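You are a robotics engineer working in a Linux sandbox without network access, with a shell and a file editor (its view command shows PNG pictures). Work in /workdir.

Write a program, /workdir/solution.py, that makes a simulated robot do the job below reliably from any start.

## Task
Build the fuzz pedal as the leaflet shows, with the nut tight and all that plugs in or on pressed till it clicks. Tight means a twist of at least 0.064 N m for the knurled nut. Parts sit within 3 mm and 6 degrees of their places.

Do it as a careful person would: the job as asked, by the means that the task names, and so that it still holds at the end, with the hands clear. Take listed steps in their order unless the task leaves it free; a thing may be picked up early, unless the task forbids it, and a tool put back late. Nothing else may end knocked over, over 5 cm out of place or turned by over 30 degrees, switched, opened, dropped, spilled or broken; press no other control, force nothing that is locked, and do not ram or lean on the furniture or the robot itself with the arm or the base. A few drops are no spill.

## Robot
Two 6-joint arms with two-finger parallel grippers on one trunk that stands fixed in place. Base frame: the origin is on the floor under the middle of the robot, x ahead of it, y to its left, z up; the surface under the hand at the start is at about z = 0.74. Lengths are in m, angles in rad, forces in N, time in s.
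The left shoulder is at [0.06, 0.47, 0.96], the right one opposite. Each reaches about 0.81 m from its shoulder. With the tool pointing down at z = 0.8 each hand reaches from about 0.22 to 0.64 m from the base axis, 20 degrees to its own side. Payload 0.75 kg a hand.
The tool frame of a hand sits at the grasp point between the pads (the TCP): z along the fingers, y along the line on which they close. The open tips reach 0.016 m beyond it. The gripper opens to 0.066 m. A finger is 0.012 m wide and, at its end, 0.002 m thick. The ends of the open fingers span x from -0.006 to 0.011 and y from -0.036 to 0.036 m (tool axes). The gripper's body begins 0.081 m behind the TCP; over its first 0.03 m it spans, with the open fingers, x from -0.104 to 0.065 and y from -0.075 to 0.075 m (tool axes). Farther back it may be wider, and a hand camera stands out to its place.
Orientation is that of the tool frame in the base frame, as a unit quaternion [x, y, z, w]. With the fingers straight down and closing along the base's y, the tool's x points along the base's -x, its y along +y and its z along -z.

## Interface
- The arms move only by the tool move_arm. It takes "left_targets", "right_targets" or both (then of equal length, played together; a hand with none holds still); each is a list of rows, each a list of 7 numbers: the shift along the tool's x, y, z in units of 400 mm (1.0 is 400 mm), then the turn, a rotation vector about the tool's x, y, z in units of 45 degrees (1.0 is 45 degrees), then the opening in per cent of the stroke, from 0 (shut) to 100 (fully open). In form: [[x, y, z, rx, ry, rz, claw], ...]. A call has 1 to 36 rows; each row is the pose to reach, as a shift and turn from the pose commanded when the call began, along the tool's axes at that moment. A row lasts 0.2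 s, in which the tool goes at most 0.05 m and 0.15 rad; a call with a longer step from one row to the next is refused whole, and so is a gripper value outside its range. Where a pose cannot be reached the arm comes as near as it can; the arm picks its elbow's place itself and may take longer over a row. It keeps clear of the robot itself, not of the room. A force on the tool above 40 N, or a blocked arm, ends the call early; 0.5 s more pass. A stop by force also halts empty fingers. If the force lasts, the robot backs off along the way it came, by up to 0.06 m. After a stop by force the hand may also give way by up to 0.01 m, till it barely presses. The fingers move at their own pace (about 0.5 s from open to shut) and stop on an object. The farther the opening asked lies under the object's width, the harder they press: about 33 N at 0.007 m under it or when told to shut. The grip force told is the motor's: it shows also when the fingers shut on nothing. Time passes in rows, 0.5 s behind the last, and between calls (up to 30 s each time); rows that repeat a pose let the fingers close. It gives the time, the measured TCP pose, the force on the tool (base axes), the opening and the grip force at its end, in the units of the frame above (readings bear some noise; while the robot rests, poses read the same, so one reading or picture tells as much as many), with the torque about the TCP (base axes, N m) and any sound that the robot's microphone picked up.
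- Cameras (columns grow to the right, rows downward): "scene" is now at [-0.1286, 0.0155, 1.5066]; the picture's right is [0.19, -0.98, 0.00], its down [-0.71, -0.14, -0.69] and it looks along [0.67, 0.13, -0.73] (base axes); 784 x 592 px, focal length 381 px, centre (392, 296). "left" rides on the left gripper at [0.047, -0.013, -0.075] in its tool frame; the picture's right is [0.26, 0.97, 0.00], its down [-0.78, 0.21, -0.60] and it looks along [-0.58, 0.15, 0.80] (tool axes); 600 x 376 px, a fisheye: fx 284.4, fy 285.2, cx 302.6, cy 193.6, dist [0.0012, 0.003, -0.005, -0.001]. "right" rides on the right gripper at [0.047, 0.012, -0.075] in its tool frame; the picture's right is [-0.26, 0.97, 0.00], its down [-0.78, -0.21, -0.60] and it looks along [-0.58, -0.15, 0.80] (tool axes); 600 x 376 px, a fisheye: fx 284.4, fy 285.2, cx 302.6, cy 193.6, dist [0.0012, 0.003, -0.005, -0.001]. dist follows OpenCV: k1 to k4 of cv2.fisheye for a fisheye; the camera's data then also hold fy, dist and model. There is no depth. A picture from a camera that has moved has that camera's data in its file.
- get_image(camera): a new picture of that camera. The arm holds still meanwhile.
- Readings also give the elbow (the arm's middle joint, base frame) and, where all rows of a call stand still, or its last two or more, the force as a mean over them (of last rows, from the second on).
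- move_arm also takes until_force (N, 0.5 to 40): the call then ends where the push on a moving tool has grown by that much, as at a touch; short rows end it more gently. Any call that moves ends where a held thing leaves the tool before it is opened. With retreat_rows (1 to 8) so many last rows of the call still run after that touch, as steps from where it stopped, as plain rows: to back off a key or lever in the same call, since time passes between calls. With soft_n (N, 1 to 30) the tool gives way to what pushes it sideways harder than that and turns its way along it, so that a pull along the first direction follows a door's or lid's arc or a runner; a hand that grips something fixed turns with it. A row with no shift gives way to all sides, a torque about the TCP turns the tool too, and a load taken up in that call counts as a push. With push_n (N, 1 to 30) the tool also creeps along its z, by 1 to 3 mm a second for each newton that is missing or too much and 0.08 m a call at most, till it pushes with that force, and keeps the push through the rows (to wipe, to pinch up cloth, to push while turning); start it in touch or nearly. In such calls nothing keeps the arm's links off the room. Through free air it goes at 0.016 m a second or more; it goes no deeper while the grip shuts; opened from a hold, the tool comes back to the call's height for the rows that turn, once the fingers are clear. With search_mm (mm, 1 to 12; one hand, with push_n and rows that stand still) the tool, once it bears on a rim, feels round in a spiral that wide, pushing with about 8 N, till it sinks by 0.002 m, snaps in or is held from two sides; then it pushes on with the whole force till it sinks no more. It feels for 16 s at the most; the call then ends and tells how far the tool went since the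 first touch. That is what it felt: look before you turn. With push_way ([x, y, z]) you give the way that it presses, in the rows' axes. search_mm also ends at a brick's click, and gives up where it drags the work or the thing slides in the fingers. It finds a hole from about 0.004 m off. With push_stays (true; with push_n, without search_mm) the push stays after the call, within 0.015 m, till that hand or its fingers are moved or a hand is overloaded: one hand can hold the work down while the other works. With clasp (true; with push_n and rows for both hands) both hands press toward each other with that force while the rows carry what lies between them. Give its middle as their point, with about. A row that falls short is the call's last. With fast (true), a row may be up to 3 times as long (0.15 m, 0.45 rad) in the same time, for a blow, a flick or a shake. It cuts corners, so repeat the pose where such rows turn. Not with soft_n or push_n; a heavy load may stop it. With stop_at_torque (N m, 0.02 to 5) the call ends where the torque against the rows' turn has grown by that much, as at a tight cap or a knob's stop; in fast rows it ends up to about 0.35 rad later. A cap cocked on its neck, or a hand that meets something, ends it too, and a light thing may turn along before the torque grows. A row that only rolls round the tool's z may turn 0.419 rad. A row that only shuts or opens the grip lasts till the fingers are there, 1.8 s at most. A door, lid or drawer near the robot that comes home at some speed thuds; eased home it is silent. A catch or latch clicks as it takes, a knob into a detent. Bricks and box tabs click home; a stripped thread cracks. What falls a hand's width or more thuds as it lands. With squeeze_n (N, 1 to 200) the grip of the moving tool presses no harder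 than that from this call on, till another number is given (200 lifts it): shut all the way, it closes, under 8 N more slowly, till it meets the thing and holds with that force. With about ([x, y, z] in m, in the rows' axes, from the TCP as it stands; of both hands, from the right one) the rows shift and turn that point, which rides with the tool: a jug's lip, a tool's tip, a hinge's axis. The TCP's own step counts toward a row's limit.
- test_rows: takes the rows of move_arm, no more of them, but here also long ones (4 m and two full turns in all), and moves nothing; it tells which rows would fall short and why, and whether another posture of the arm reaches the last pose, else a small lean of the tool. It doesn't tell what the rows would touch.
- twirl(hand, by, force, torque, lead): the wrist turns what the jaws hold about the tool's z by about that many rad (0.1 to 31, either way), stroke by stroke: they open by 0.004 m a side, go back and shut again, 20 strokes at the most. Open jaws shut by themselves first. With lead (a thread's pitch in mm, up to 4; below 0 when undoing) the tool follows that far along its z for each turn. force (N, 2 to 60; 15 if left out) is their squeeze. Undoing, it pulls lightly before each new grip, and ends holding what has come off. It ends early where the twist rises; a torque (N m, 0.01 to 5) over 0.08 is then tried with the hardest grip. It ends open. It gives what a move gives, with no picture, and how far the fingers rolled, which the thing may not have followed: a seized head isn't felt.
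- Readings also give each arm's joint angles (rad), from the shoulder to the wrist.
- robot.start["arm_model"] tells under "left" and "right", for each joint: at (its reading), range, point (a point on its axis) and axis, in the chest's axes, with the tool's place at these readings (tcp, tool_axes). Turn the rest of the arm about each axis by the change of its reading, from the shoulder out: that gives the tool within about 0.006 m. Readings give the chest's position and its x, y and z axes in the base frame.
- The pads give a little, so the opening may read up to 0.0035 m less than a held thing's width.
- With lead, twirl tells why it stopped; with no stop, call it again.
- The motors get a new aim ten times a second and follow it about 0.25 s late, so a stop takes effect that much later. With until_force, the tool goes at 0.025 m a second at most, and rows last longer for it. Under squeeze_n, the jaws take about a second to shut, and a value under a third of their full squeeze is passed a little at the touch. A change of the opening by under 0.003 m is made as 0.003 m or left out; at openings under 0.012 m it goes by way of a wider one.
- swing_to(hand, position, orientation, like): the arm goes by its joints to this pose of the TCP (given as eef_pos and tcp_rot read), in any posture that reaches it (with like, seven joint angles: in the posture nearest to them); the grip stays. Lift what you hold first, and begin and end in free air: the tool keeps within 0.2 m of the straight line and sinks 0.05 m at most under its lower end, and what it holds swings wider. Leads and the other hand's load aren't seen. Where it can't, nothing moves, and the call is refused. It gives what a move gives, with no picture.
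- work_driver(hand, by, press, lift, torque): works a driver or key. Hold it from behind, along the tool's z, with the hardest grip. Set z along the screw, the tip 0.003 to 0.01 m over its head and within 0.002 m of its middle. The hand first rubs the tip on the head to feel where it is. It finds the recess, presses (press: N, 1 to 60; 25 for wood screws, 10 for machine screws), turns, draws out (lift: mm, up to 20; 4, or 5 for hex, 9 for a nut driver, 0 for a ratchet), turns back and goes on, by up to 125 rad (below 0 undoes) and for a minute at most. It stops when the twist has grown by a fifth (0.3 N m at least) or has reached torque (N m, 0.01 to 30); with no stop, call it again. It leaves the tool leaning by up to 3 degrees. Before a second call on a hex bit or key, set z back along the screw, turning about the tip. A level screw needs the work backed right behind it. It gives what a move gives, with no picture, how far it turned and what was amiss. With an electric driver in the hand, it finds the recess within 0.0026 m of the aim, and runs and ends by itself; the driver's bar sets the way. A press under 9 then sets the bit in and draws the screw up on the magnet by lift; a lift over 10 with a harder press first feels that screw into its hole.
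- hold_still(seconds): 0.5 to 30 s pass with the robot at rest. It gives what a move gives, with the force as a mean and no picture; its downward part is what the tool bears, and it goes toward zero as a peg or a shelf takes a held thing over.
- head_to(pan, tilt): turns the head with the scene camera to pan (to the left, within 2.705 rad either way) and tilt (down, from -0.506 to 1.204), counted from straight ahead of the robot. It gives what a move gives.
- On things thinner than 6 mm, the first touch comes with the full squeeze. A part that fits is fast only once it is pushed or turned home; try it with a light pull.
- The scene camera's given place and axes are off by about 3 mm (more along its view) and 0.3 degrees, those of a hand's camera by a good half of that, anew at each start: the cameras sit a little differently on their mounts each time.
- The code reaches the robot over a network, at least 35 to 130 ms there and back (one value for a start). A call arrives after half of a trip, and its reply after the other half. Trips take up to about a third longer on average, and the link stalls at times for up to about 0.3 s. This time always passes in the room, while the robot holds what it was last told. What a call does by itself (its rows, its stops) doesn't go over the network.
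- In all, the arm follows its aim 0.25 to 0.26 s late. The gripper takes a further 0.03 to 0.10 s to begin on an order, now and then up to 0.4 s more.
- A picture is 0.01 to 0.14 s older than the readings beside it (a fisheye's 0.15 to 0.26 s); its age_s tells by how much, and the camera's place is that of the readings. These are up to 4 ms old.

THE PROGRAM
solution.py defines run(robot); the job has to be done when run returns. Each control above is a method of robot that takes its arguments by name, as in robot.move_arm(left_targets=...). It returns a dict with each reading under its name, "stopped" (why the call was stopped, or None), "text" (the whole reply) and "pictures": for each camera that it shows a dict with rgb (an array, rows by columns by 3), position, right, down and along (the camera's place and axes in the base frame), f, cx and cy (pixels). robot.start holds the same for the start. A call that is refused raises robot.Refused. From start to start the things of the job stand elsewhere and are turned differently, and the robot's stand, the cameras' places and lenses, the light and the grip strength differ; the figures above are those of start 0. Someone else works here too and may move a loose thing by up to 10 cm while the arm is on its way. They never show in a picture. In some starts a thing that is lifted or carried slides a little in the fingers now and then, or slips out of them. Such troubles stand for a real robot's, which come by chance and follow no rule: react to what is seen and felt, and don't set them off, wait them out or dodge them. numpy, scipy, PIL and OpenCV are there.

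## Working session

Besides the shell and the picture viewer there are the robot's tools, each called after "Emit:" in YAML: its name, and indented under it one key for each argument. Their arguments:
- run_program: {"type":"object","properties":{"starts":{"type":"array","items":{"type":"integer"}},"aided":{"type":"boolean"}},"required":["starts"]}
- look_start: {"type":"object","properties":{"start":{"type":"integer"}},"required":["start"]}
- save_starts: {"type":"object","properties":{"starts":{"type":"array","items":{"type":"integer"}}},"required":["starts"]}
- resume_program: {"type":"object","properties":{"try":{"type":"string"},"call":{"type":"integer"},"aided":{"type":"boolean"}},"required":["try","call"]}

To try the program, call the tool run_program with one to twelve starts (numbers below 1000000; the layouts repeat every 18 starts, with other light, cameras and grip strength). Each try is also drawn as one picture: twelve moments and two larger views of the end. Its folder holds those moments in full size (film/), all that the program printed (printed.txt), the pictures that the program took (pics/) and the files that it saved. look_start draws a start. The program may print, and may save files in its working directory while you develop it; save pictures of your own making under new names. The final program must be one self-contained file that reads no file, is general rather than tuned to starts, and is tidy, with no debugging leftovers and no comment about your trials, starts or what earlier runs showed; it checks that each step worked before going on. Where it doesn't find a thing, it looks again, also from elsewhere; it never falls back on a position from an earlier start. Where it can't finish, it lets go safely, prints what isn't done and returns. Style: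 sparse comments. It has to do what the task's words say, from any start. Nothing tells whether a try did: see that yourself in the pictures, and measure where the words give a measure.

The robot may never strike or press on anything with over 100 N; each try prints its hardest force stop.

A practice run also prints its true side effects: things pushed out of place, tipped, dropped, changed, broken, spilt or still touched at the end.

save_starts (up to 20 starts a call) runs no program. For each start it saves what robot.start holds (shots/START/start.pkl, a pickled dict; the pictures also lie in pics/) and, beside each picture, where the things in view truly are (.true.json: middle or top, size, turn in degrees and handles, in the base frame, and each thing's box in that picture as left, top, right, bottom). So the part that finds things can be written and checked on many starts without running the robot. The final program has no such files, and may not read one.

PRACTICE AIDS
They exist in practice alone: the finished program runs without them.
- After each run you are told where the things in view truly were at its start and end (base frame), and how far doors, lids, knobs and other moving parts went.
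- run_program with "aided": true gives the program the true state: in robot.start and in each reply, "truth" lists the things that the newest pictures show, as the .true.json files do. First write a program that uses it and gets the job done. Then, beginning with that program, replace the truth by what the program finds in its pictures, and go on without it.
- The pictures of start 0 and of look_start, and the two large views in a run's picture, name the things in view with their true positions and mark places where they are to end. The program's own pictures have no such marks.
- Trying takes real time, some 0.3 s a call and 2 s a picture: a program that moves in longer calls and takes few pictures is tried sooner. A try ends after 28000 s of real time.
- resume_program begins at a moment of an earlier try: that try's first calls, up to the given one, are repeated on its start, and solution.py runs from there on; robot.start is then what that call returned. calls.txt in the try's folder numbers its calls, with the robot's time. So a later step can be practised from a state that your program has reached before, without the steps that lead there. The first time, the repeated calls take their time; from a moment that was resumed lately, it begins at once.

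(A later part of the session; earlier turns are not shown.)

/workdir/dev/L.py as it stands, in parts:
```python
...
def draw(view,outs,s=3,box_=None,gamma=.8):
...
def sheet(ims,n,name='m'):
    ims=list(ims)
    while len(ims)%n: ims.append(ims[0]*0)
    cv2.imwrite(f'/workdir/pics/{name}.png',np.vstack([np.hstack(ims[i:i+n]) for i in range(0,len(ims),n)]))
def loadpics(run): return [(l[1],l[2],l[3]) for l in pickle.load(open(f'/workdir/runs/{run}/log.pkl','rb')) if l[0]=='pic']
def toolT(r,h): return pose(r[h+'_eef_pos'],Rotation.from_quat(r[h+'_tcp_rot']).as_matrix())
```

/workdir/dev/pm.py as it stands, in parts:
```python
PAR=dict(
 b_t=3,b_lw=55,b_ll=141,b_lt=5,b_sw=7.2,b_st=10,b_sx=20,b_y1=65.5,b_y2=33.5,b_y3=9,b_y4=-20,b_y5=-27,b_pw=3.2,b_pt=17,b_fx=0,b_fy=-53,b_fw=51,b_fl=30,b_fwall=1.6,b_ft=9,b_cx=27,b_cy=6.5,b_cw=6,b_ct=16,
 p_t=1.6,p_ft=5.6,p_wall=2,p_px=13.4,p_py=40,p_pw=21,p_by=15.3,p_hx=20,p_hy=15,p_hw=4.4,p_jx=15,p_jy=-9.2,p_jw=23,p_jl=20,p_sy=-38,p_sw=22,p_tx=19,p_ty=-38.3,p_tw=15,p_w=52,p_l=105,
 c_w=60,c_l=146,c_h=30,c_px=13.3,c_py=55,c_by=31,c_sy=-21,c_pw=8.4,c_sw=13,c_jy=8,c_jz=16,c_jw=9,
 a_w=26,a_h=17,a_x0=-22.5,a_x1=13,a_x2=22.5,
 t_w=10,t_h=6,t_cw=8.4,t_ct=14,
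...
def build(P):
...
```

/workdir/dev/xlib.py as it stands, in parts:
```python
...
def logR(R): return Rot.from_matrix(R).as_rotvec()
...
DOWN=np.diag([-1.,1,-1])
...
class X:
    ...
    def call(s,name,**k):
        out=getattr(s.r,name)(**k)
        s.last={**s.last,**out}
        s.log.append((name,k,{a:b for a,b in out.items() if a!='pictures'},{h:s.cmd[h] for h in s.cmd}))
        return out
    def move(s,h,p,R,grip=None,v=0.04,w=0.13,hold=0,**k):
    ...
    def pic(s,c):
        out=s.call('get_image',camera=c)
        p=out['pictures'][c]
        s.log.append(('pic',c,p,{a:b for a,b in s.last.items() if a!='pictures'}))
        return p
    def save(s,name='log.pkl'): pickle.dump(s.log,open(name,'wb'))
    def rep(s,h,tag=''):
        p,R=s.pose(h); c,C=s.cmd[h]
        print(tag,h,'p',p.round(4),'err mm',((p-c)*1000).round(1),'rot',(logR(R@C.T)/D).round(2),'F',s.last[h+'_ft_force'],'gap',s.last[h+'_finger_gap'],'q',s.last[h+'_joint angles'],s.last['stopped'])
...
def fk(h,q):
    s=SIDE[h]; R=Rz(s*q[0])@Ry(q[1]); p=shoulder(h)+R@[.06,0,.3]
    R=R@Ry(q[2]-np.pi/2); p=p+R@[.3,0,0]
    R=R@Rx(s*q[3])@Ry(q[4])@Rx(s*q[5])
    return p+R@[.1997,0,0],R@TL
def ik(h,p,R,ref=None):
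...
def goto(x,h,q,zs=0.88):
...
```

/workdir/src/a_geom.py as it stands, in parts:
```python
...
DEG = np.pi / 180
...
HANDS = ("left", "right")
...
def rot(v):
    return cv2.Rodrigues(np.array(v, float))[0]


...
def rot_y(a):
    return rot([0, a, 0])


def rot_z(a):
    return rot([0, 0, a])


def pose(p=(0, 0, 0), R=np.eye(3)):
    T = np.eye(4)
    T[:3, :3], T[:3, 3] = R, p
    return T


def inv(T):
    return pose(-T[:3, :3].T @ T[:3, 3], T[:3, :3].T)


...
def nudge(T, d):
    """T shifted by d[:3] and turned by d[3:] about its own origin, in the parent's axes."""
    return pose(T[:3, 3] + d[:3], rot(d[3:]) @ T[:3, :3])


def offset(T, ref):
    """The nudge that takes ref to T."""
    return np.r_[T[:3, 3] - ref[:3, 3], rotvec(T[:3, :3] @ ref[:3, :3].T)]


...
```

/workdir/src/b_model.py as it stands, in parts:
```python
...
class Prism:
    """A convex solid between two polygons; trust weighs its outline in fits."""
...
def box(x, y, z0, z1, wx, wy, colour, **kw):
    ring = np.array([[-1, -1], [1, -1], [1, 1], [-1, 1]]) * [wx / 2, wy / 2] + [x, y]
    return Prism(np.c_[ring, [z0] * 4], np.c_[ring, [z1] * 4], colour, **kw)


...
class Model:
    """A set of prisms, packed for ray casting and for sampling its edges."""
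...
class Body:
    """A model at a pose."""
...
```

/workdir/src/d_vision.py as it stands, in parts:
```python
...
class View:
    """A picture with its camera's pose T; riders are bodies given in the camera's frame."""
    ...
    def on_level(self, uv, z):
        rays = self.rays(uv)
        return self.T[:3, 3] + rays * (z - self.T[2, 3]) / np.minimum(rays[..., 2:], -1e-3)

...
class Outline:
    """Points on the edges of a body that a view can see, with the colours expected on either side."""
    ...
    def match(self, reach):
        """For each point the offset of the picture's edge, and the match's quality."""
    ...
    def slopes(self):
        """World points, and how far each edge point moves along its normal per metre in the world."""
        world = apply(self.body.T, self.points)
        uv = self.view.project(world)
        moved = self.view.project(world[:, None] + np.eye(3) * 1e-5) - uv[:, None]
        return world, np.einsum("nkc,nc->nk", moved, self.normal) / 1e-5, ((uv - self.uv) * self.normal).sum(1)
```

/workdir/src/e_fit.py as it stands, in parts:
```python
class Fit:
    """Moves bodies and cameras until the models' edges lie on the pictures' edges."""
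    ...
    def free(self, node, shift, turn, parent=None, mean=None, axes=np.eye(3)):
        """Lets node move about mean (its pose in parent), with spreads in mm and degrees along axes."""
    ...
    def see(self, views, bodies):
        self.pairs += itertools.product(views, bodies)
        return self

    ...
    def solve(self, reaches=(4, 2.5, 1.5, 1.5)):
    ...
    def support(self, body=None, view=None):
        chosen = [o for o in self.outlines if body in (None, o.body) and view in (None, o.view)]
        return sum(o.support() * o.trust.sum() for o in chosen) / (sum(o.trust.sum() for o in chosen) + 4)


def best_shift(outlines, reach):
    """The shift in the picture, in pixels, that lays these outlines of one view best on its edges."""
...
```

View /workdir/pics/m.png

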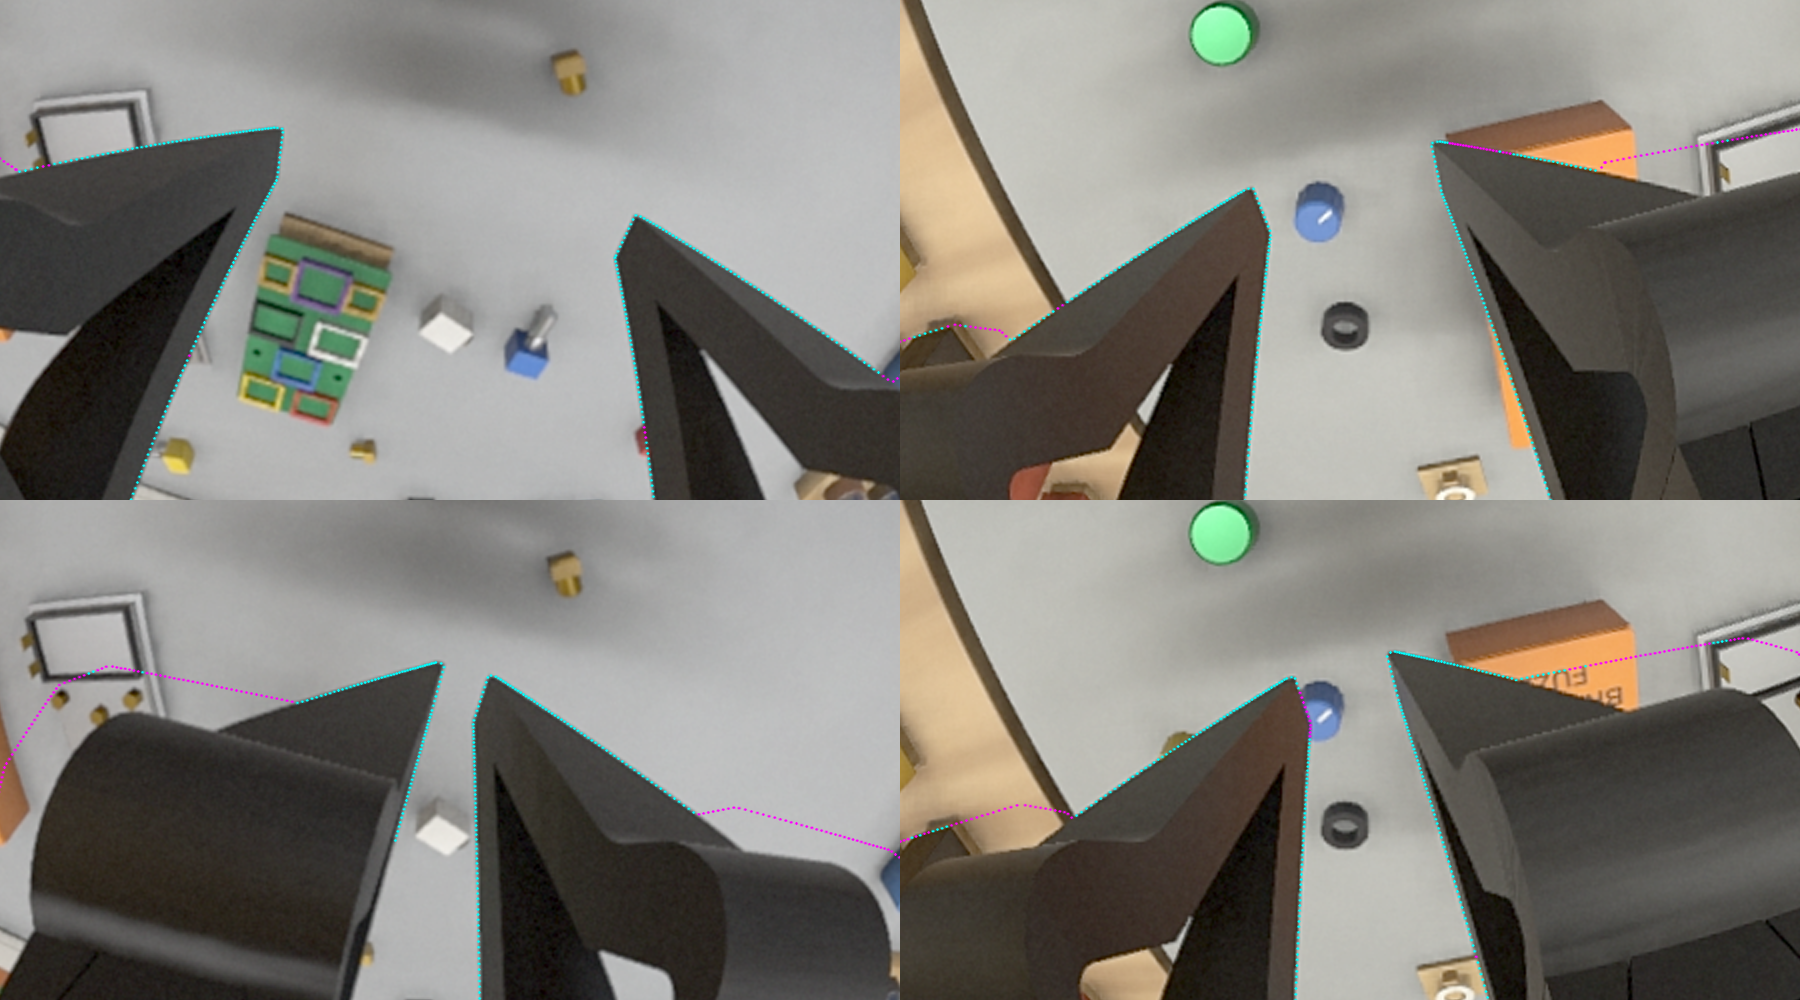

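```bash
cd /workdir; cat >> dev/pm.py <<'EOF'
def finger(s,col='finger'):
    q=lambda x0,x1,y0,y1,z:np.array([[x0,s*y0,z],[x1,s*y0,z],[x1,s*y1,z],[x0,s*y1,z]])
    a=np.arange(12)*np.pi/6; ring=np.c_[19.5+10*np.cos(a),0*a,-53+10*np.sin(a)]
    return Model([Prism(q(-1.7,8.2,-.1,1.45,16.6),q(-23,20.2,5.8,28,-43.5),col),Prism(ring+[0,s*6,0],ring+[0,s*25,0],col,trust=0),box(3,s*17,-90,-43,46,22,col,trust=0)])
FING={s:finger(s) for s in(-1,1)}
def truthT(t,M):
    n=t['name'].replace('pedal ','').replace('circuit ','').replace(' socket','').replace('potentiometer','pot').replace('foot ','').replace('switch washer','washer').replace('knurled ','')
    if n not in M: n='cap'
    y=t['yaw']*DEG+(np.pi if n=='white jack' else 0)
    R=rot_z(y)@rot_y(t['tilt']*DEG)
    m=M[n]; T=pose(np.array(t['centre'])-R@m.centre,R)
    if t['tilt']==0: T[2,3]=t['foot_top_z'][0]
    return n,T
EOF
cat > dev/cal.py <<'EOF'
exec(open('/workdir/dev/L.py').read())
M=build(PAR)
things={}
for c in('scene','left','right'):
    for t in json.load(open(f'shots/0/pics/000_{c}.true.json'))['things']: things[tuple(t['centre'])]=t
B=[]
for i,t in enumerate(things.values()):
    n,T=truthT(t,M); b=Body(n+str(i),M[n],T); b.kind=n; B.append(b)
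V=[]
mount={'left':np.array([ 0.46,0.36,-0.12,0.61,-1.05,-1.02])*1e-3,'right':np.array([-0.48,1.2,-0.43,0.07,1.14,2.08])*1e-3}
for h,c,r in loadpics('004_start0'):
    v=View(c); v.h=h; v.read=toolT(r,h); v.mount=nudge(inv(v.read)@v.T,mount[h]); v.T=v.read@v.mount; v.r=r; v.T0=v.T
    v.riders=[Body(s,FING[s],inv(v.mount)@pose([0,s*r[h+'_finger_gap']/2,0])) for s in(-1,1)]
    med=np.median(v.raw[20:120,200:400].reshape(-1,3),0); v.balance=np.float32(med.mean()/med) if np.ptp(med)<20 else v.balance
    V.append(v)
v=View(pickle.load(open('shots/0/start.pkl','rb'))['pictures']['right'])
for n,uv in(('cap',(231,43)),('blue knob',(257,91))):
    p=v.on_level(np.array(uv),.75); p[2]=.74; b=Body(n,M[n],pose(p)); b.kind=n; B.append(b); print(n,p*1000)
for i,v in enumerate(V):
    near=[b for b in B[:16] if np.linalg.norm(b.centre-v.T[:3,3])<.32]
    outs=[o for o in (Outline(v,b,B) for b in near) if len(o.uv)>5]
    s=best_shift(outs,20); v.T=v.T@pose(R=rot([s[1]/284,-s[0]/284,0]))
    f=Fit(B).free(v,6,3).see([v],near).solve((8,6,4,3,2))
    print(i,s,round(f.support(),2),offset(v.T,v.T0)*([1000]*3+[57.3]*3))
pickle.dump(([(b.name,b.kind,b.T) for b in B],[v.T for v in V]),open('dev/cal0.pkl','wb'))
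EOF
time python3 dev/cal.py
```

```text
cap [ 301.34 -188.11  740.  ]
blue knob [ 372.42 -175.84  740.  ]
0 [ 0. -3.] 0.43 [-0.31 -3.18 -4.11  1.99 -0.59  0.41]
1 [ 4. -3.] 0.39 [-0.75 -3.5  -2.13  1.13 -1.28  0.2 ]
2 [-5. -3.] 0.41 [-2.82 -7.05  1.64  1.57 -1.88 -0.95]
3 [-6. -7.] 0.38 [-0.74 -6.64 -2.24  1.51 -1.91 -0.77]
4 [-9. -7.] 0.66 [  1.04 -10.56   1.89   2.55  -1.1   -1.39]
5 [ 6. -3.] 0.48 [ 3.17 -4.78 -2.65  1.94 -0.24 -0.05]
6 [-3. -7.] 0.36 [10.14 -6.31  3.5   1.37  3.18 -0.68]
7 [ 0. -8.] 0.53 [ 2.81 -6.43  1.34  1.99 -0.34 -0.47]
8 [-3. -3.] 0.48 [-1.35 -2.88 -1.87  0.82 -1.84 -1.05]
9 [-1. -4.] 0.53 [-2.17  0.66 -2.18  0.43 -1.7  -0.6 ]
10 [ 1. -7.] 0.5 [-3.32 -4.25  1.64  0.13 -1.34 -1.52]
11 [ 1. -6.] 0.48 [-1.06 -2.21 -0.75  0.07 -1.42 -2.  ]
12 [-7. -1.] 0.61 [ 0.67 -3.41 -0.11  1.26 -1.01 -1.5 ]
13 [-1. -5.] 0.55 [-2.8  -0.76 -1.38  1.31 -1.69 -1.04]
14 [3. 1.] 0.5 [-1.45 -3.35  0.97  0.26 -1.72 -1.61]
15 [ 2. -6.] 0.45 [-1.41 -1.24 -0.49  0.96 -1.74 -1.16]
16 [-2. -2.] 0.52 [ 2.15 -5.09  0.33  1.82 -0.07 -1.  ]
17 [-3. -9.] 0.55 [-2.17 -2.13 -0.14 -0.36 -1.14 -1.3 ]
18 [ -2. -12.] 0.48 [-3.15 -5.16  1.11  0.39 -0.48 -1.38]
19 [ 2. -2.] 0.58 [-1.04 -2.51  0.5   0.12 -1.07 -1.31]
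20 [-8. -8.] 0.48 [-3.95 -6.11 -2.03  0.67 -1.48 -1.25]
21 [-3. -8.] 0.56 [-1.93 -4.52 -3.26  0.42 -1.78 -0.88]
22 [ -8. -13.] 0.39 [ 0.54 -1.17 -0.61 -1.34  2.64 -1.55]
23 [-2. -6.] 0.51 [-2.56 -4.72 -0.95  1.   -1.69 -0.45]
24 [-9. -7.] 0.42 [-4.21 -2.42 -0.11 -0.54 -0.13 -2.07]
25 [ 1. -1.] 0.42 [-0.34 -2.13 -4.12  0.7  -1.65  0.71]
26 [  4. -19.] 0.35 [-5.8   4.15 -4.96  1.85 -1.35  1.13]
27 [-10.  -6.] 0.36 [-8.73 -4.93 -1.59  0.1  -2.54 -1.78]
28 [11.  2.] 0.44 [-2.97 -0.13 -2.66 -0.79 -0.26  1.98]
29 [1. 0.] 0.41 [ 0.33  5.74 -2.23 -0.6   0.78  2.58]
30 [5. 2.] 0.44 [-0.05  3.9   2.95 -1.09 -0.9   0.42]
31 [4. 6.] 0.43 [ 1.03  4.37  2.84 -0.89 -0.8   0.54]
32 [5. 0.] 0.42 [ 1.32  6.15  4.11 -1.53 -0.72  0.81]
33 [-2.  2.] 0.37 [-0.58  3.82 -1.47 -1.   -0.95  1.15]
34 [ 4. -4.] 0.44 [-0.01  0.06 -0.21 -1.54 -0.01  1.08]
35 [-3.  4.] 0.43 [ 0.32  1.62  0.35 -1.27 -0.55  1.17]
36 [ 1. -1.] 0.56 [ 1.28  1.6   0.34 -0.3   0.35  0.25]
37 [-1. -1.] 0.52 [-0.31  2.69  1.05 -0.91 -0.06  0.49]
38 [ 3. -3.] 0.56 [ 1.52  3.84  2.46 -0.98  0.39  0.08]
39 [3. 3.] 0.57 [ 2.79  2.29 -0.88 -0.2   0.4   0.6 ]
40 [4. 2.] 0.51 [ 0.07  5.71  1.69 -1.08 -1.35  1.05]
41 [2. 0.] 0.51 [ 0.79  3.72  1.2  -0.77 -0.83  0.97]
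42 [9. 0.] 0.5 [ 1.58  3.59  2.13 -0.39 -0.68  0.91]
43 [ 6. -3.] 0.48 [-0.17  5.2   3.02 -1.55 -0.96  0.89]
44 [ 5. -3.] 0.55 [ 2.25 -1.44  0.32  0.78 -0.45  0.94]
45 [2. 1.] 0.64 [ 1.61  3.03  2.13 -1.34 -0.39  1.23]
46 [-2.  3.] 0.63 [ 2.44 -1.17  0.91 -0.61  0.69  1.81]
47 [11.  3.] 0.66 [ 2.4   7.29  4.87 -1.85 -0.84  1.13]
48 [8. 1.] 0.6 [ 3.04  3.33  2.36 -0.35 -1.26  0.61]
49 [-1. -1.] 0.63 [ 3.05  3.88  2.87 -1.62 -0.22  1.42]
50 [-3.  2.] 0.62 [-0.05  0.26  2.38 -0.96  0.74  1.77]
51 [ 6. -7.] 0.68 [ 3.14  4.04  4.04 -0.96 -0.66  1.39]
real	0m8.076s
user	0m12.374s
sys	0m0.199s
```

```bash
cd /workdir; cat > dev/ba.py <<'EOF'
def ba(V,B,PAR,reaches,fixed=(),rng=.3,sig=1.5,P0=None,bsig=lambda b:[.003,.003,.0003]+[.003 if abs(b.T[2,2])>.9 else .1]*2+[.1]):
    keys=[k for k in PAR if k not in fixed]; n=len(keys); P0=P0 or dict(PAR)
    for b in B:
        if not hasattr(b,'T0'): b.T0=b.T
    for reach in reaches:
        M=build(PAR); dV={k:[] for k in M}
        for j,k in enumerate(keys):
            M2=build({**PAR,k:PAR[k]+.01})
            for m in M:
                d=(M2[m].points-M[m].points)/.01
                if np.abs(d).max()>1e-9: dV[m].append((j,d))
        for b in B: b.model=M[b.kind]
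        N=n+6*len(B)+6*len(V); H=np.zeros((N,N)); g=np.zeros(N); outs=[]
        for iv,v in enumerate(V):
            Bv=[b for b in B if getattr(b,'views',None) is None or v in b.views]
            for b in Bv:
                ib=B.index(b)
                if np.linalg.norm(b.centre-v.T[:3,3])>rng: continue
                o=Outline(v,b,Bv)
                if len(o.uv)<6: continue
                o.match(reach); outs.append(o)
                w,sl,_=o.slopes(); e=b.model.edges[o.edge]; sb=sl@b.T[:3,:3]
                cols=[((d[e[:,0]]*(1-o.share[:,None])+d[e[:,1]]*o.share[:,None])*sb).sum(1) for j,d in dV[b.kind]]
                J=np.c_[np.array(cols).T.reshape(len(w),-1),sl,np.cross(w-b.T[:3,3],sl),-sl,-np.cross(w-v.T[:3,3],sl)]
                ix=np.r_[[j for j,d in dV[b.kind]],n+6*ib+np.arange(6),n+6*len(B)+6*iv+np.arange(6)].astype(int)
                W=o.trust*o.quality/(1+(o.miss/reach*1.3)**2)**2/.5**2
                H[np.ix_(ix,ix)]+=(J.T*W)@J; g[ix]+=J.T@(W*o.miss)
        s=np.r_[[sig]*n,np.concatenate([bsig(b) for b in B]),([.005]*3+[.04]*3)*len(V)]
        x=np.r_[[PAR[k]-P0[k] for k in keys],np.concatenate([offset(b.T,b.T0) for b in B]),np.concatenate([offset(v.T,v.T0) for v in V])]
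        H+=np.diag(1/s**2)
        st=np.linalg.solve(H,g-x/s**2)*(1.3 if reach<2.5 else 1)
        for j,k in enumerate(keys): PAR[k]+=st[j]
        for i,o in enumerate(B+V): o.T=nudge(o.T,st[n+6*i:n+6*i+6])
        print(reach,round(sum(o.support()*o.trust.sum() for o in outs)/sum(o.trust.sum() for o in outs),3),end='; ',flush=True)
    sd=np.sqrt(np.diag(np.linalg.inv(H)))
    print(); print(', '.join(f'{k}={PAR[k]:.2f}'+('' if sd[j]<.15 else f'(+-{sd[j]:.1f})') for j,k in enumerate(keys)))
    return outs
EOF
python3 - <<'EOF'
s=open('/workdir/dev/cal.py').read()
s=s[:s.index('for i,v in enumerate(V):')]
s+='''
exec(open('dev/ba.py').read())
b0,v0=pickle.load(open('dev/cal0.pkl','rb'))
for v,T in zip(V,v0): v.T=T
outs=ba(V,B,PAR,[6,6,5,5,4,4,4,3,3,3,3,2.5,2.5,2,2,2,2,1.5,1.5,1.5,1.5,1.5],fixed=('c_w','c_l'))
pickle.dump(([(b.name,b.kind,b.T) for b in B],[v.T for v in V],PAR),open('dev/cal1.pkl','wb'))
sheet([draw(V[i],outs,3,((300,190),900,800)) for i in(3,26,33,29)],2)
'''
open('/workdir/dev/cal2.py','w').write(s)
EOF
export OMP_NUM_THREADS=1; time python3 dev/cal2.py
```

```text
cap [ 301.34 -188.11  740.  ]
blue knob [ 372.42 -175.84  740.  ]
6 0.389; 6 0.528; 5 0.57; 5 0.582; 4 0.594; 4 0.603; 4 0.605; 3 0.614; 3 0.621; 3 0.624; 3 0.624; 2.5 0.634; 2.5 0.636; 2 0.646; 2 0.649; 2 0.654; 2 0.654; 1.5 0.66; 1.5 0.661; 1.5 0.665; 1.5 0.664; 1.5 0.665; 
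b_t=0.41, b_lw=53.70, b_ll=137.27, b_lt=3.79, b_sw=7.19, b_st=9.95, b_sx=20.08, b_y1=61.21, b_y2=30.03, b_y3=5.97, b_y4=-22.20, b_y5=-30.16, b_pw=4.04, b_pt=14.83, b_fx=0.00, b_fy=-54.81, b_fw=52.63, b_fl=30.52, b_fwall=1.65, b_ft=8.25, b_cx=24.95, b_cy=6.40, b_cw=5.89, b_ct=15.68, p_t=1.97, p_ft=5.83, p_wall=1.95, p_px=13.54, p_py=38.70, p_pw=20.84, p_by=14.59, p_hx=20.07, p_hy=14.61, p_hw=4.53, p_jx=14.51, p_jy=-9.44, p_jw=22.85, p_jl=19.80, p_sy=-37.60, p_sw=21.87, p_tx=18.55, p_ty=-37.60, p_tw=14.76, p_w=51.93, p_l=105.10, c_h=30.30, c_px=14.12, c_py=53.32, c_by=28.89, c_sy=-23.02, c_pw=6.87, c_sw=11.61, c_jy=8.12(+-0.2), c_jz=23.05, c_jw=3.88(+-0.2), a_w=25.96, a_h=15.54, a_x0=-22.58(+-0.8), a_x1=12.81(+-0.8), a_x2=22.51(+-0.8), t_w=9.92, t_h=5.56, t_cw=8.81, t_ct=13.16, j_l=18.16, j_w=15.12, j_h=13.98, j_nw=6.14(+-0.3), j_nl=0.28(+-0.2), j_nz=5.79(+-0.3), o_w=15.96, o_h=13.71, o_bw=7.38, o_bt=19.20(+-0.3), o_sw=6.67, o_st=32.73, s_w=17.02, s_h=14.58, s_tw=11.21, s_tt=27.84, s_nw=2.44(+-0.2), s_nt=34.49, s_pw=8.74(+-0.2), s_pt=39.56, n_w=20.66, n_h=8.28, n_i=12.42, w_w=22.07, w_h=0.14, w_i=12.53, k_w=18.36, k_t=16.84, k_h=14.86, g_w=20.20, g_h=11.82
real	1m30.745s
user	1m30.678s
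sys	0m0.064s
```

View /workdir/pics/m.png

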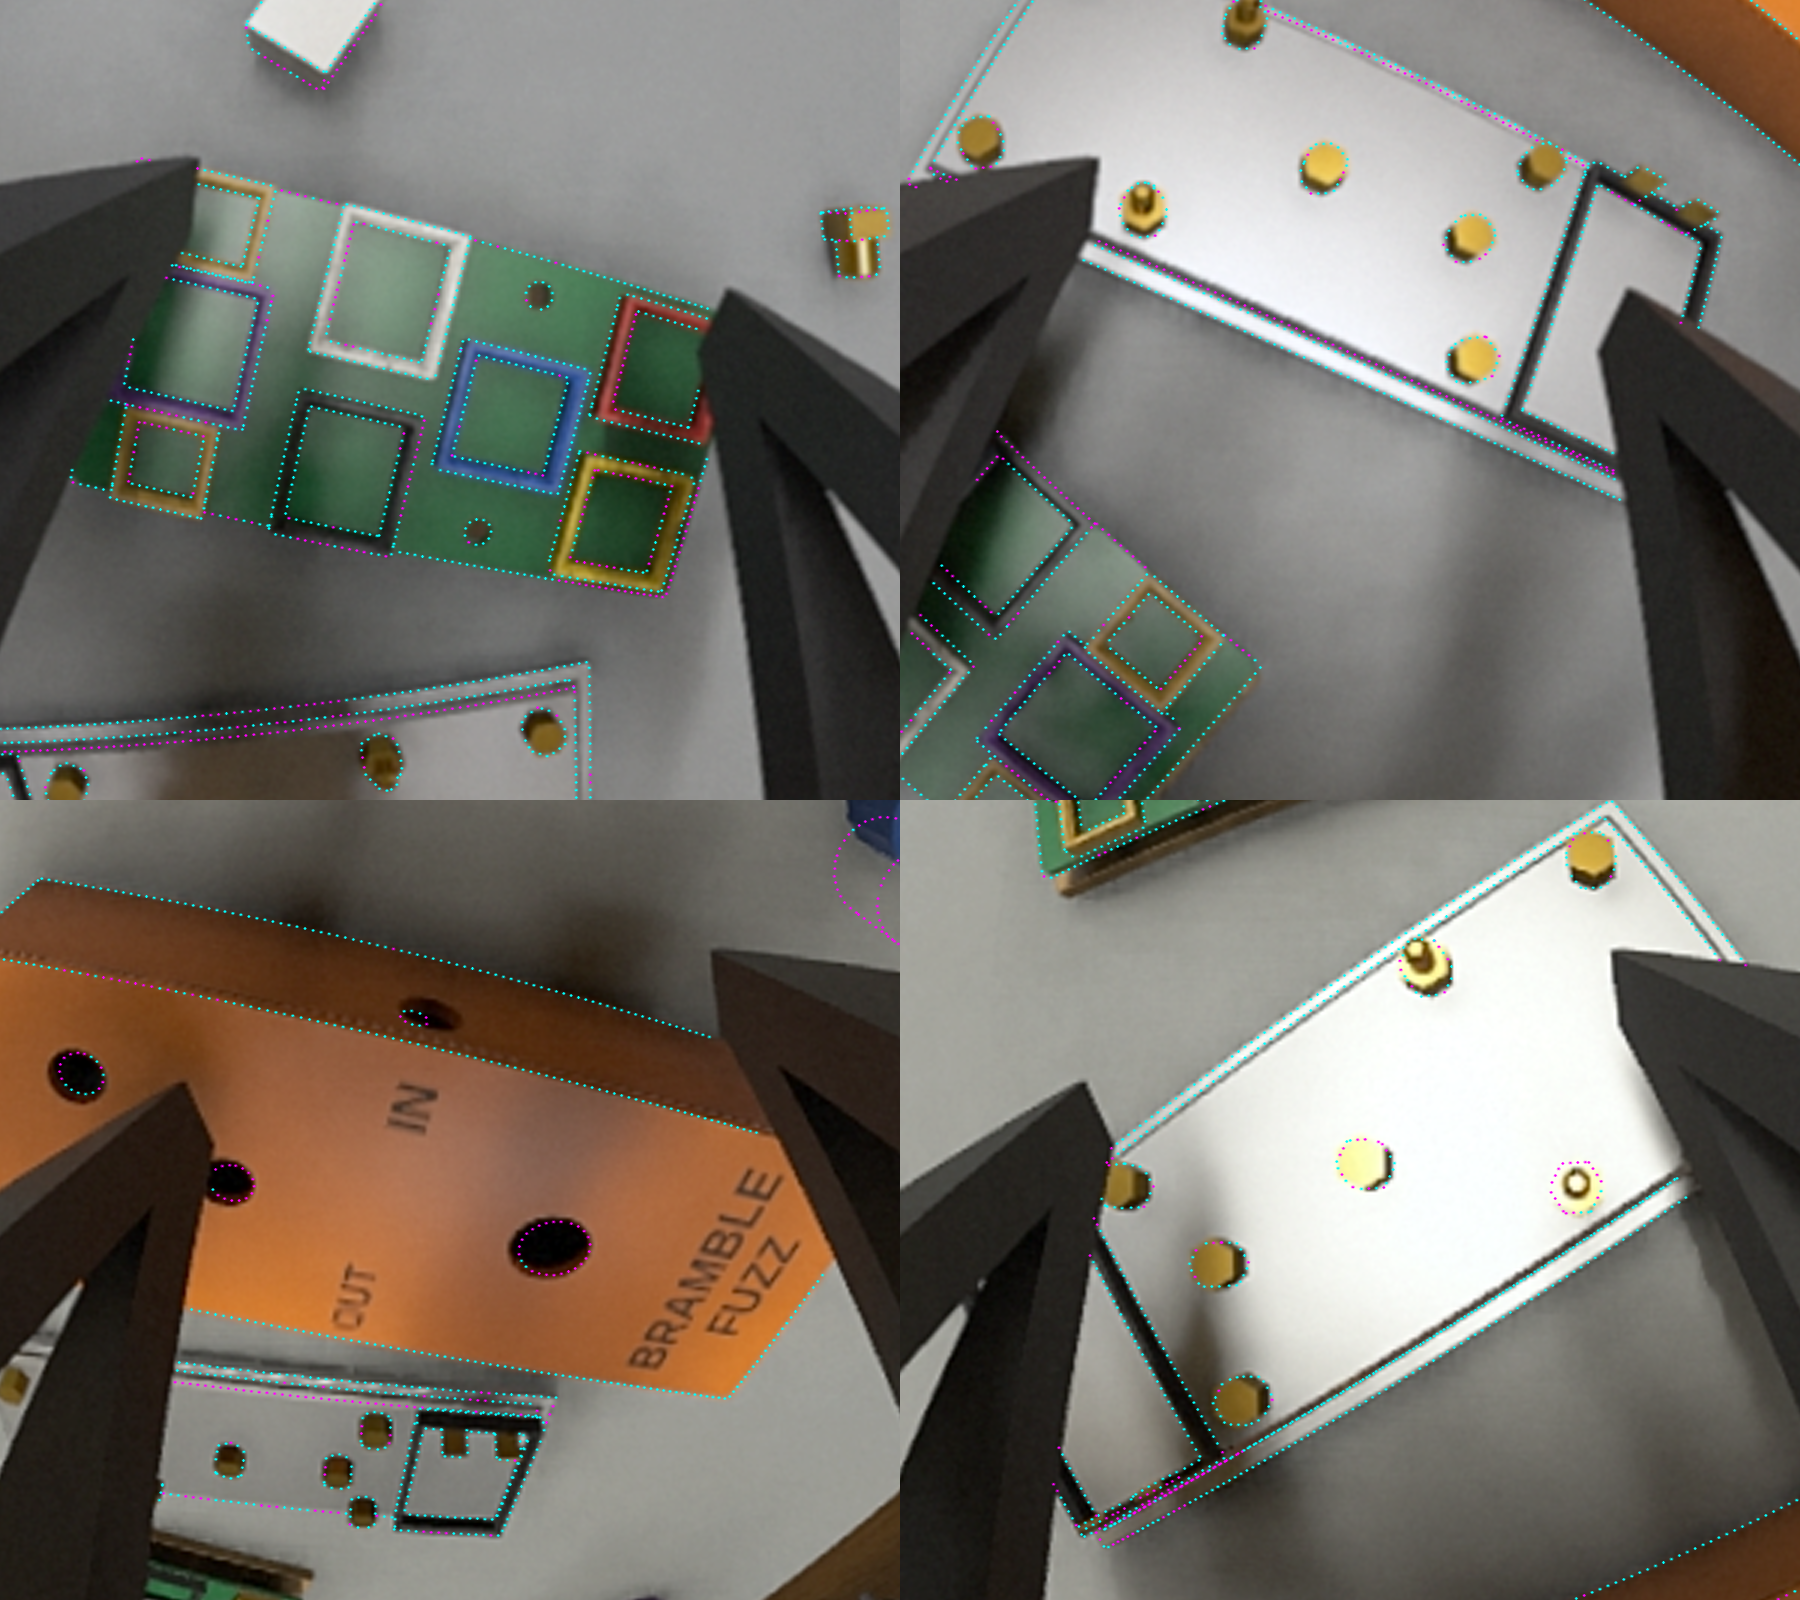

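```bash
cd /workdir; cat > dev/kin.py <<'EOF'
exec(open('/workdir/dev/L.py').read())
sys.path.insert(0,'dev'); import xlib as xl
b1,v1,PAR=pickle.load(open('dev/cal1.pkl','rb'))
L=pickle.load(open('runs/004_start0/log.pkl','rb'))
P=[];
for i,l in enumerate(L):
    if l[0]=='pic': P.append((l[1],l[2],l[3],L[i-1][3][l[1]]))
mount={'left':np.array([ 0.46,0.36,-0.12,0.61,-1.05,-1.02])*1e-3,'right':np.array([-0.48,1.2,-0.43,0.07,1.14,2.08])*1e-3}
for H in HANDS:
    Q=[];E=[];Js=[];C=[];Dq=[]
    for (h,c,r,cmd),T in zip(P,v1):
        if h!=H: continue
        rd=toolT(r,h); m=nudge(inv(rd)@View(c).T,mount[h]); true=T@inv(m)
        q=xl.ik(h,rd[:3,3],rd[:3,:3]); qt=xl.ik(h,true[:3,3],true[:3,:3]); qc=xl.ik(h,*cmd)
        print(h,q,'err',offset(true,rd)*([1000]*3+[57.3]*3),'dq',(qt-q)*1000,'cmd',np.round((qc-q)*1000))
EOF
python3 dev/kin.py | cut -c1-190
```

```text
left [0.54 1.02 0.91 0.61 1.43 0.89] err [ 0.12  0.33 -4.56  1.62 -1.46  0.22] dq [  9.97  -7.27  15.37 -32.11 -27.25  13.23] cmd [-0. -6.  9.  2. -8.  2.]
left [0.69 1.   0.86 0.24 1.45 0.79] err [ 1.17 -1.06 -2.52  0.93 -1.79 -0.18] dq [ 11.23  -3.5    9.42 -30.51 -22.67  12.24] cmd [  1.  -6.  17.  -1. -13.  -6.]
left [ 0.82  0.85  1.15 -0.37  1.14 -1.51] err [ 0.04 -3.26  0.69  0.4  -1.47 -1.41] dq [ 12.06  -3.89  11.32 -29.55 -18.68   6.68] cmd [ 3.  1.  1. -4. -8.  0.]
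left [ 0.87  1.14  0.61 -0.39  1.72 -0.78] err [ 1.99 -3.31 -0.42  0.44 -1.87 -1.21] dq [ 11.93  -0.73   7.73 -30.37 -21.62   5.63] cmd [  7.  -7.  18.  -5. -11.  14.]
left [ 0.52  1.19  0.55 -0.59  1.63 -1.45] err [ 3.79 -2.45  1.02  0.36 -1.71 -1.36] dq [  7.28 -15.39  32.67 -22.58 -40.04  12.33] cmd [  4. -16.  42. -15. -23.  11.]
left [0.33 1.07 0.71 0.18 1.51 0.82] err [ 2.67 -0.36 -0.41  1.36 -1.74 -0.21] dq [ 10.06  -9.98  15.81 -31.   -28.41   8.52] cmd [ -8.  -2.   3. -13.  -7.  -1.]
left [ 0.38  0.99  0.86 -0.23  1.4  -1.15] err [ 5.8  -1.36  0.06  0.02  2.18 -0.64] dq [  -5.64   69.65 -138.04   14.51   97.    -42.51] cmd [  5. -12.  19. -13. -12.   2.]
left [ 0.37  1.03  0.78 -0.09  1.53 -0.45] err [ 3.68 -0.58  0.08  0.94 -1.16 -0.7 ] dq [  7.03   4.96 -10.29 -23.28  -7.45   1.17] cmd [ -7.  -3.   2. -10.  -2.  11.]
left [ 0.73  1.13  0.67 -0.21  1.96 -0.61] err [ 1.88 -1.31 -1.56  0.86 -1.9  -0.94] dq [ 11.68  -3.03  10.53 -30.32 -20.92   8.68] cmd [-2. 12. -8. -3. -4. -2.]
left [0.61 0.76 1.33 0.22 1.27 0.69] err [ 0.89  0.77 -1.55  0.86 -1.9  -0.57] dq [ 10.4   -9.53  17.23 -30.56 -28.64  11.05] cmd [-5. -3.  3. -3. -2.  2.]
left [ 0.75  0.6   1.65 -0.48  0.86 -1.41] err [-0.96 -3.54  1.93  0.15 -1.23 -1.69] dq [ 12.75  -8.53  14.45 -29.79 -18.69   9.57] cmd [  2.   3.   0. -10.  -8.   2.]
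left [ 0.83  0.81  1.29 -0.46  1.41 -0.63] err [ 1.28 -2.86  0.26  0.32 -1.33 -1.82] dq [ 12.33  -3.93  11.57 -28.57 -19.69   3.52] cmd [ 4.  5.  0. -1. -3.  3.]
left [ 0.51  0.98  0.98 -0.32  1.75 -0.77] err [ 2.58  0.18 -0.89  0.68 -1.15 -1.26] dq [  7.2   -3.     9.6  -24.22 -19.27   0.36] cmd [ 3.  1.  6. -6. -4.  1.]
left [0.37 0.65 1.53 0.2  1.11 0.74] err [ 0.69  1.61  0.04  1.14 -1.49 -0.63] dq [  8.41 -10.7   14.97 -29.44 -23.5   10.8 ] cmd [-4.  7. -4. -9. -7.  4.]
left [ 0.41  0.58  1.67 -0.27  0.89 -1.46] err [ 0.84 -1.56  2.25  0.82 -1.28 -1.34] dq [ 11.82  -8.68  11.5  -32.63 -15.23  12.57] cmd [  1.   5. -13. -12.   6.   1.]
left [ 0.4   0.64  1.54 -0.05  1.16 -0.4 ] err [ 1.18  0.75  0.97  0.96 -1.38 -1.  ] dq [  9.27  -9.09  12.33 -29.02 -18.12   9.62] cmd [ -8.   3.  -4. -10.   2.   7.]
left [ 0.89  0.81  1.33 -0.1   1.65 -0.4 ] err [ 1.23 -0.03 -1.54  0.69 -1.45 -1.17] dq [ 11.4    0.55   4.41 -27.3  -10.57   8.36] cmd [ -0.   5.   8.  -1. -10.  -2.]
left [ 1.07  0.79  1.46 -0.42  1.54 -0.39] err [ 0.52 -2.07 -0.51 -0.01 -1.06 -1.64] dq [ 12.18  -2.34   8.86 -23.07 -15.     4.14] cmd [  4. -22.  19.   1.  -6.   5.]
left [ 1.07  0.5   1.92 -0.65  0.95 -0.86] err [-2.2  -3.18  0.17 -0.07 -0.61 -1.79] dq [ 14.11  -3.78  10.52 -21.9  -13.04   5.37] cmd [ -6. -18.  17.  -1. -13.  -9.]
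left [ 0.98  0.58  1.71 -0.32  1.21 -0.54] err [ 0.64 -1.41 -0.06 -0.04 -1.26 -1.6 ] dq [ 11.9   -5.25  11.81 -26.49 -18.28   6.69] cmd [-6.  7. -3.  7.  4.  6.]
left [ 1.2   0.69  1.54 -0.58  1.26 -1.06] err [-1.01 -2.92 -0.62 -0.2  -1.05 -1.86] dq [ 12.99  -3.13  14.04 -26.87 -20.21   7.35] cmd [ 59.  18. -13. -35.   0. -75.]
left [ 1.21  0.91  1.19 -0.38  1.69 -0.2 ] err [ 0.56 -2.2  -0.91 -0.21 -1.59 -1.45] dq [ 12.6   -2.69  10.59 -26.7  -18.77   9.44] cmd [ 45.  20. -24. -50.  15. -69.]
left [ 1.08  0.41  2.04 -0.7   0.42 -1.75] err [-6.11 -2.33  1.4  -0.15  0.13 -1.93] dq [  9.81  -9.88  11.05  10.96 -13.29 -29.74] cmd [  13.   29.  -59.  106.   20. -205.]
left [ 1.03  0.66  1.52 -0.1   1.28 -0.54] err [ 0.25 -0.61 -0.87  0.06 -1.59 -1.14] dq [ 12.44  -5.13  12.41 -27.49 -19.5   10.72] cmd [ 37.  40. -63. -39.  53. -61.]
left [ 1.02  0.72  1.52 -0.87  0.58 -1.92] err [-6.37 -4.9   0.4   0.11 -0.58 -2.06] dq [ 13.2   -5.62  14.48 -24.84 -17.19   3.72] cmd [  35.   36.  -71.   71.    9. -153.]
left [0.8  1.02 0.81 0.34 1.35 1.27] err [ 0.41 -0.77 -3.38  0.72 -1.86  0.11] dq [ 10.99  -7.88  20.23 -30.43 -31.12  11.84] cmd [  57.  122. -234.  -35.  143.   -0.]
left [0.72 0.67 1.72 1.54 0.39 1.32] err [-3.88  5.46 -4.71  2.55 -0.97 -0.02] dq [ 10.7  -10.64  19.85 -48.75 -39.2   27.87] cmd [  39.   49. -114. -264.   47.  209.]
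left [ 1.    0.73  1.46 -0.73  0.71 -1.6 ] err [-4.9  -4.58  0.59  0.06 -0.85 -2.06] dq [ 12.89  -6.38  17.02 -28.8  -20.47   6.08] cmd [  46.   46.  -84.   38.   14. -131.]
right [0.72 1.07 0.8  0.68 1.22 1.27] err [-3.06 -1.23 -1.95 -1.09 -0.12  1.56] dq [  5.3   10.02 -20.69 -21.73  27.05   0.77] cmd [ -5.  -0.   9.   5. -12.  -2.]
right [0.72 0.85 1.34 0.97 0.57 1.8 ] err [-5.12  3.35 -1.73 -0.41  0.18  1.97] dq [  5.87   9.03 -15.86 -18.15  25.39  -1.36] cmd [  6. -24.  14.   9.  -7.  -4.]
right [ 1.13  1.15  0.72 -0.8   1.4  -1.24] err [-0.23  1.98  3.71 -0.82 -0.8  -0.13] dq [  6.21  17.91 -39.94 -13.71  29.78 -12.  ] cmd [  5.  -3.  11.  -1. -11.   8.]
right [ 1.11  0.94  1.18 -0.94  0.88 -1.73] err [ 0.48  2.72  3.38 -0.76 -1.07 -0.06] dq [  7.58   9.76 -23.18 -12.88  25.41  -3.35] cmd [ -5. -25.  14.  -8.  -6.  -2.]
right [ 0.99  0.73  1.48 -0.8   0.93 -1.61] err [ 1.38  3.1   2.9  -1.04 -0.92  0.48] dq [  8.27   8.65 -18.96 -16.93  21.57  -3.15] cmd [  3. -16.   5.  -1.   5.   9.]
right [ 0.7   0.73  1.36  0.1   1.05 -1.51] err [-0.67  0.05 -0.26 -1.03  0.06  1.07] dq [  6.07   7.15 -13.64 -15.97  19.15  -3.26] cmd [ -3.   8. -11.  -7.  -0.  -1.]
right [ 0.87  0.75  1.33 -0.07  1.05  1.17] err [-0.23 -0.99  0.55 -1.32 -0.21  0.95] dq [  5.9    5.45 -11.88 -19.13  21.57  -3.21] cmd [ 5.  5. -9. -2.  5.  1.]
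right [ 0.78  0.67  1.46  0.01  1.   -0.32] err [ 0.11  0.07  0.26 -1.16 -0.11  1.04] dq [  6.31   7.44 -15.32 -18.43  20.8   -2.14] cmd [-6.  7. -8. -4.  2. -2.]
right [ 0.75  0.97  1.02 -0.71  1.11 -1.75] err [ 0.3   1.21  1.07 -1.22 -0.03  0.1 ] dq [  5.66  13.57 -25.84  -8.16  26.44 -10.98] cmd [-5. -1.  3. -9. -7. -1.]
right [ 0.65  0.99  0.89 -0.39  1.19 -1.81] err [-0.34  0.75  0.25 -1.33  0.16  0.33] dq [  6.68  15.01 -27.57 -13.49  28.96  -6.21] cmd [-6.  0.  1. -6. -4. -1.]
right [ 0.79  1.07  0.85 -0.76  1.36 -1.17] err [ 0.13  1.55  2.18 -0.89 -0.37  0.04] dq [  5.7   10.53 -21.47 -11.92  19.5   -4.86] cmd [ 1.  5. -5. -9. -0.  8.]
right [ 0.66  0.71  1.59 -1.13  0.36 -1.73] err [ 1.19  1.69 -0.32 -0.86 -0.38  0.42] dq [  4.39   7.13 -10.91  -4.66  10.83  -9.83] cmd [ -6.  11. -14.  -1.   4.  -5.]
right [ 0.83  0.52  1.96 -1.18  0.53 -1.46] err [ 2.05  3.71  1.01 -0.97 -1.    0.65] dq [ 10.25   9.78 -13.6  -20.09  18.86   4.97] cmd [  5.  -8.  -8.  18.  11. -21.]
right [ 0.83  0.54  1.85 -0.86  0.69 -1.45] err [ 1.62  2.6   1.4  -1.17 -0.74  0.7 ] dq [  9.41   7.92 -13.03 -19.    18.83   1.17] cmd [ -6.  11. -11.   1.  10.   3.]
right [ 0.95  0.71  1.62 -0.9   1.14 -1.05] err [ 1.82  3.57  2.88 -0.86 -0.74  0.61] dq [  7.4    7.37 -15.73 -14.56  16.63  -3.96] cmd [ 4.  9. -4. -6.  3.  6.]
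right [ 0.92  0.9   1.22 -0.61  1.56 -0.7 ] err [ 1.39  2.43  2.87 -1.04 -0.61  0.51] dq [  7.19   9.49 -19.39 -17.43  19.62  -3.39] cmd [-6.  3.  2.  1. -2.  4.]
right [ 0.79  0.73  1.52 -0.38  1.45 -0.78] err [ 2.13  0.77  0.42 -0.34 -0.7   0.76] dq [  4.89   1.12  -1.8  -15.65  -3.01   2.74] cmd [ -6. -13.   5.  -5.   1.  -4.]
right [ 0.66  0.42  1.95 -0.28  0.86 -1.05] err [ 1.23  1.2   1.2  -1.26  0.27  1.01] dq [  8.3    9.21 -18.63 -13.33  26.66  -5.18] cmd [ -3.  13. -12. -11.   6.  -0.]
right [0.6  0.46 1.88 0.11 0.98 0.26] err [ 0.09 -0.34  0.12 -1.08  0.35  1.31] dq [  7.06   8.5  -14.81 -19.16  22.26  -0.95] cmd [ -4.  13. -14.  -7.   6.   4.]
right [ 0.96  0.47  2.11 -1.05  0.91 -0.49] err [ 2.73  4.67  3.79 -1.35 -0.92  0.96] dq [ 12.12   8.19 -18.46 -12.15  27.36 -10.04] cmd [  7.   7.  -8.   6.   6. -10.]
right [ 1.09  0.44  2.12 -1.    0.85 -0.9 ] err [ 4.02  3.83  2.32 -0.61 -1.35  0.07] dq [  6.11  12.17 -19.77 -16.9   23.65  10.21] cmd [  82.  -36.   22.   37.  -36. -249.]
right [ 0.88  0.38  2.09 -0.4   0.75 -0.74] err [ 1.84  1.95  1.13 -1.33 -0.29  1.11] dq [  9.97   9.5  -17.99 -17.64  24.65  -1.83] cmd [  78.   12.  -60.   37.   99. -230.]
right [0.75 0.4  2.   0.26 0.81 0.74] err [-0.41 -0.8  -0.26 -0.62  0.32  1.63] dq [  2.14   6.14 -10.16 -12.15  18.76 -14.5 ] cmd [ 94.  57. -92. -65. 174. -89.]
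right [ 1.14  0.55  1.94 -0.74  1.15 -0.22] err [ 3.56  4.2   4.55 -0.82 -0.2   1.01] dq [  2.15   2.53 -20.44  -8.35  20.28 -23.64] cmd [  95.  -18.   26.  -19.   -7. -190.]
```

```bash
cd /workdir; cat > dev/e4.py <<'EOF'
def setq(x,h,q,hold=0,**k):
    p0,R0=x.cmd[h]; p,R=fk(h,q); x.cmd[h]=(p,R)
    row=[*map(float,R0.T@(p-p0)/.4),*map(float,logR(R0.T@R)/(np.pi/4)),x.grip[h]]
    return x.call('move_arm',**{h+'_targets':[row]*(1+hold)},**k)
def run(robot):
    x=X(robot); h='left'
    q0=ik(h,np.array([.40,.10,.815]),DOWN)
    goto(x,h,q0)
    for j in range(6):
        a=[14,26,20,10,10,14][j]
        for v in list(np.linspace(0,a,7))+list(np.linspace(a,-a,15))[1:]+list(np.linspace(-a,a,15))[1:]+[0]:
            q=q0.copy(); q[j]+=v/1000
            setq(x,h,q); c=x.pic(h); c['j']=j; c['q']=q
    h='right'; p=np.array([.30,-.08,.80]); quat=Rot.from_matrix(DOWN).as_quat()
    for k in range(2):
        o=x.call('swing_to',hand=h,position=list(p),orientation=list(quat)); x.cmd[h]=(p,DOWN); x.rep(h,'swing')
        print(o['text'] if k==0 else o['time_s'])
    x.move(h,p,DOWN,grip=0,hold=3); x.rep(h,'shut')
    for z in (.78,.765,.76,.755,.75,.745,.74,.735,.73,.725,.72,.73,.74,.75,.76,.77,.78):
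        o=x.move(h,[.30,-.08,z],DOWN,hold=1); x.rep(h,z); print('      ',o['right_moment'])
        if o['stopped']: break
    o=x.move(h,[.30,-.08,.73],DOWN,v=0.005,until_force=6); x.rep(h,'until'); print([l for l in o['text'].split('\n') if not l.startswith(('left_','right_','chest','head'))])
    x.cmd[h]=x.pose(h); x.move(h,x.cmd[h][0]+[0,0,.04],x.cmd[h][1]); x.rep(h,'up')
    x.move(h,x.cmd[h][0]-[0,0,.035],x.cmd[h][1]); x.rep(h,'down')
    o=x.move(h,*x.cmd[h],hold=15,push_n=20); x.rep(h,'push');print([l for l in o['text'].split('\n') if not l.startswith(('left_','right_','chest','head'))])
    o=x.call('hold_still',seconds=1); x.rep(h,'after')
    x.cmd[h]=x.pose(h); x.move(h,x.cmd[h][0]+[0,0,.04],x.cmd[h][1]); x.rep(h,'up')
    x.save()
EOF
cat dev/xlib.py dev/e4.py > solution.py
```

```text
(no output)
```

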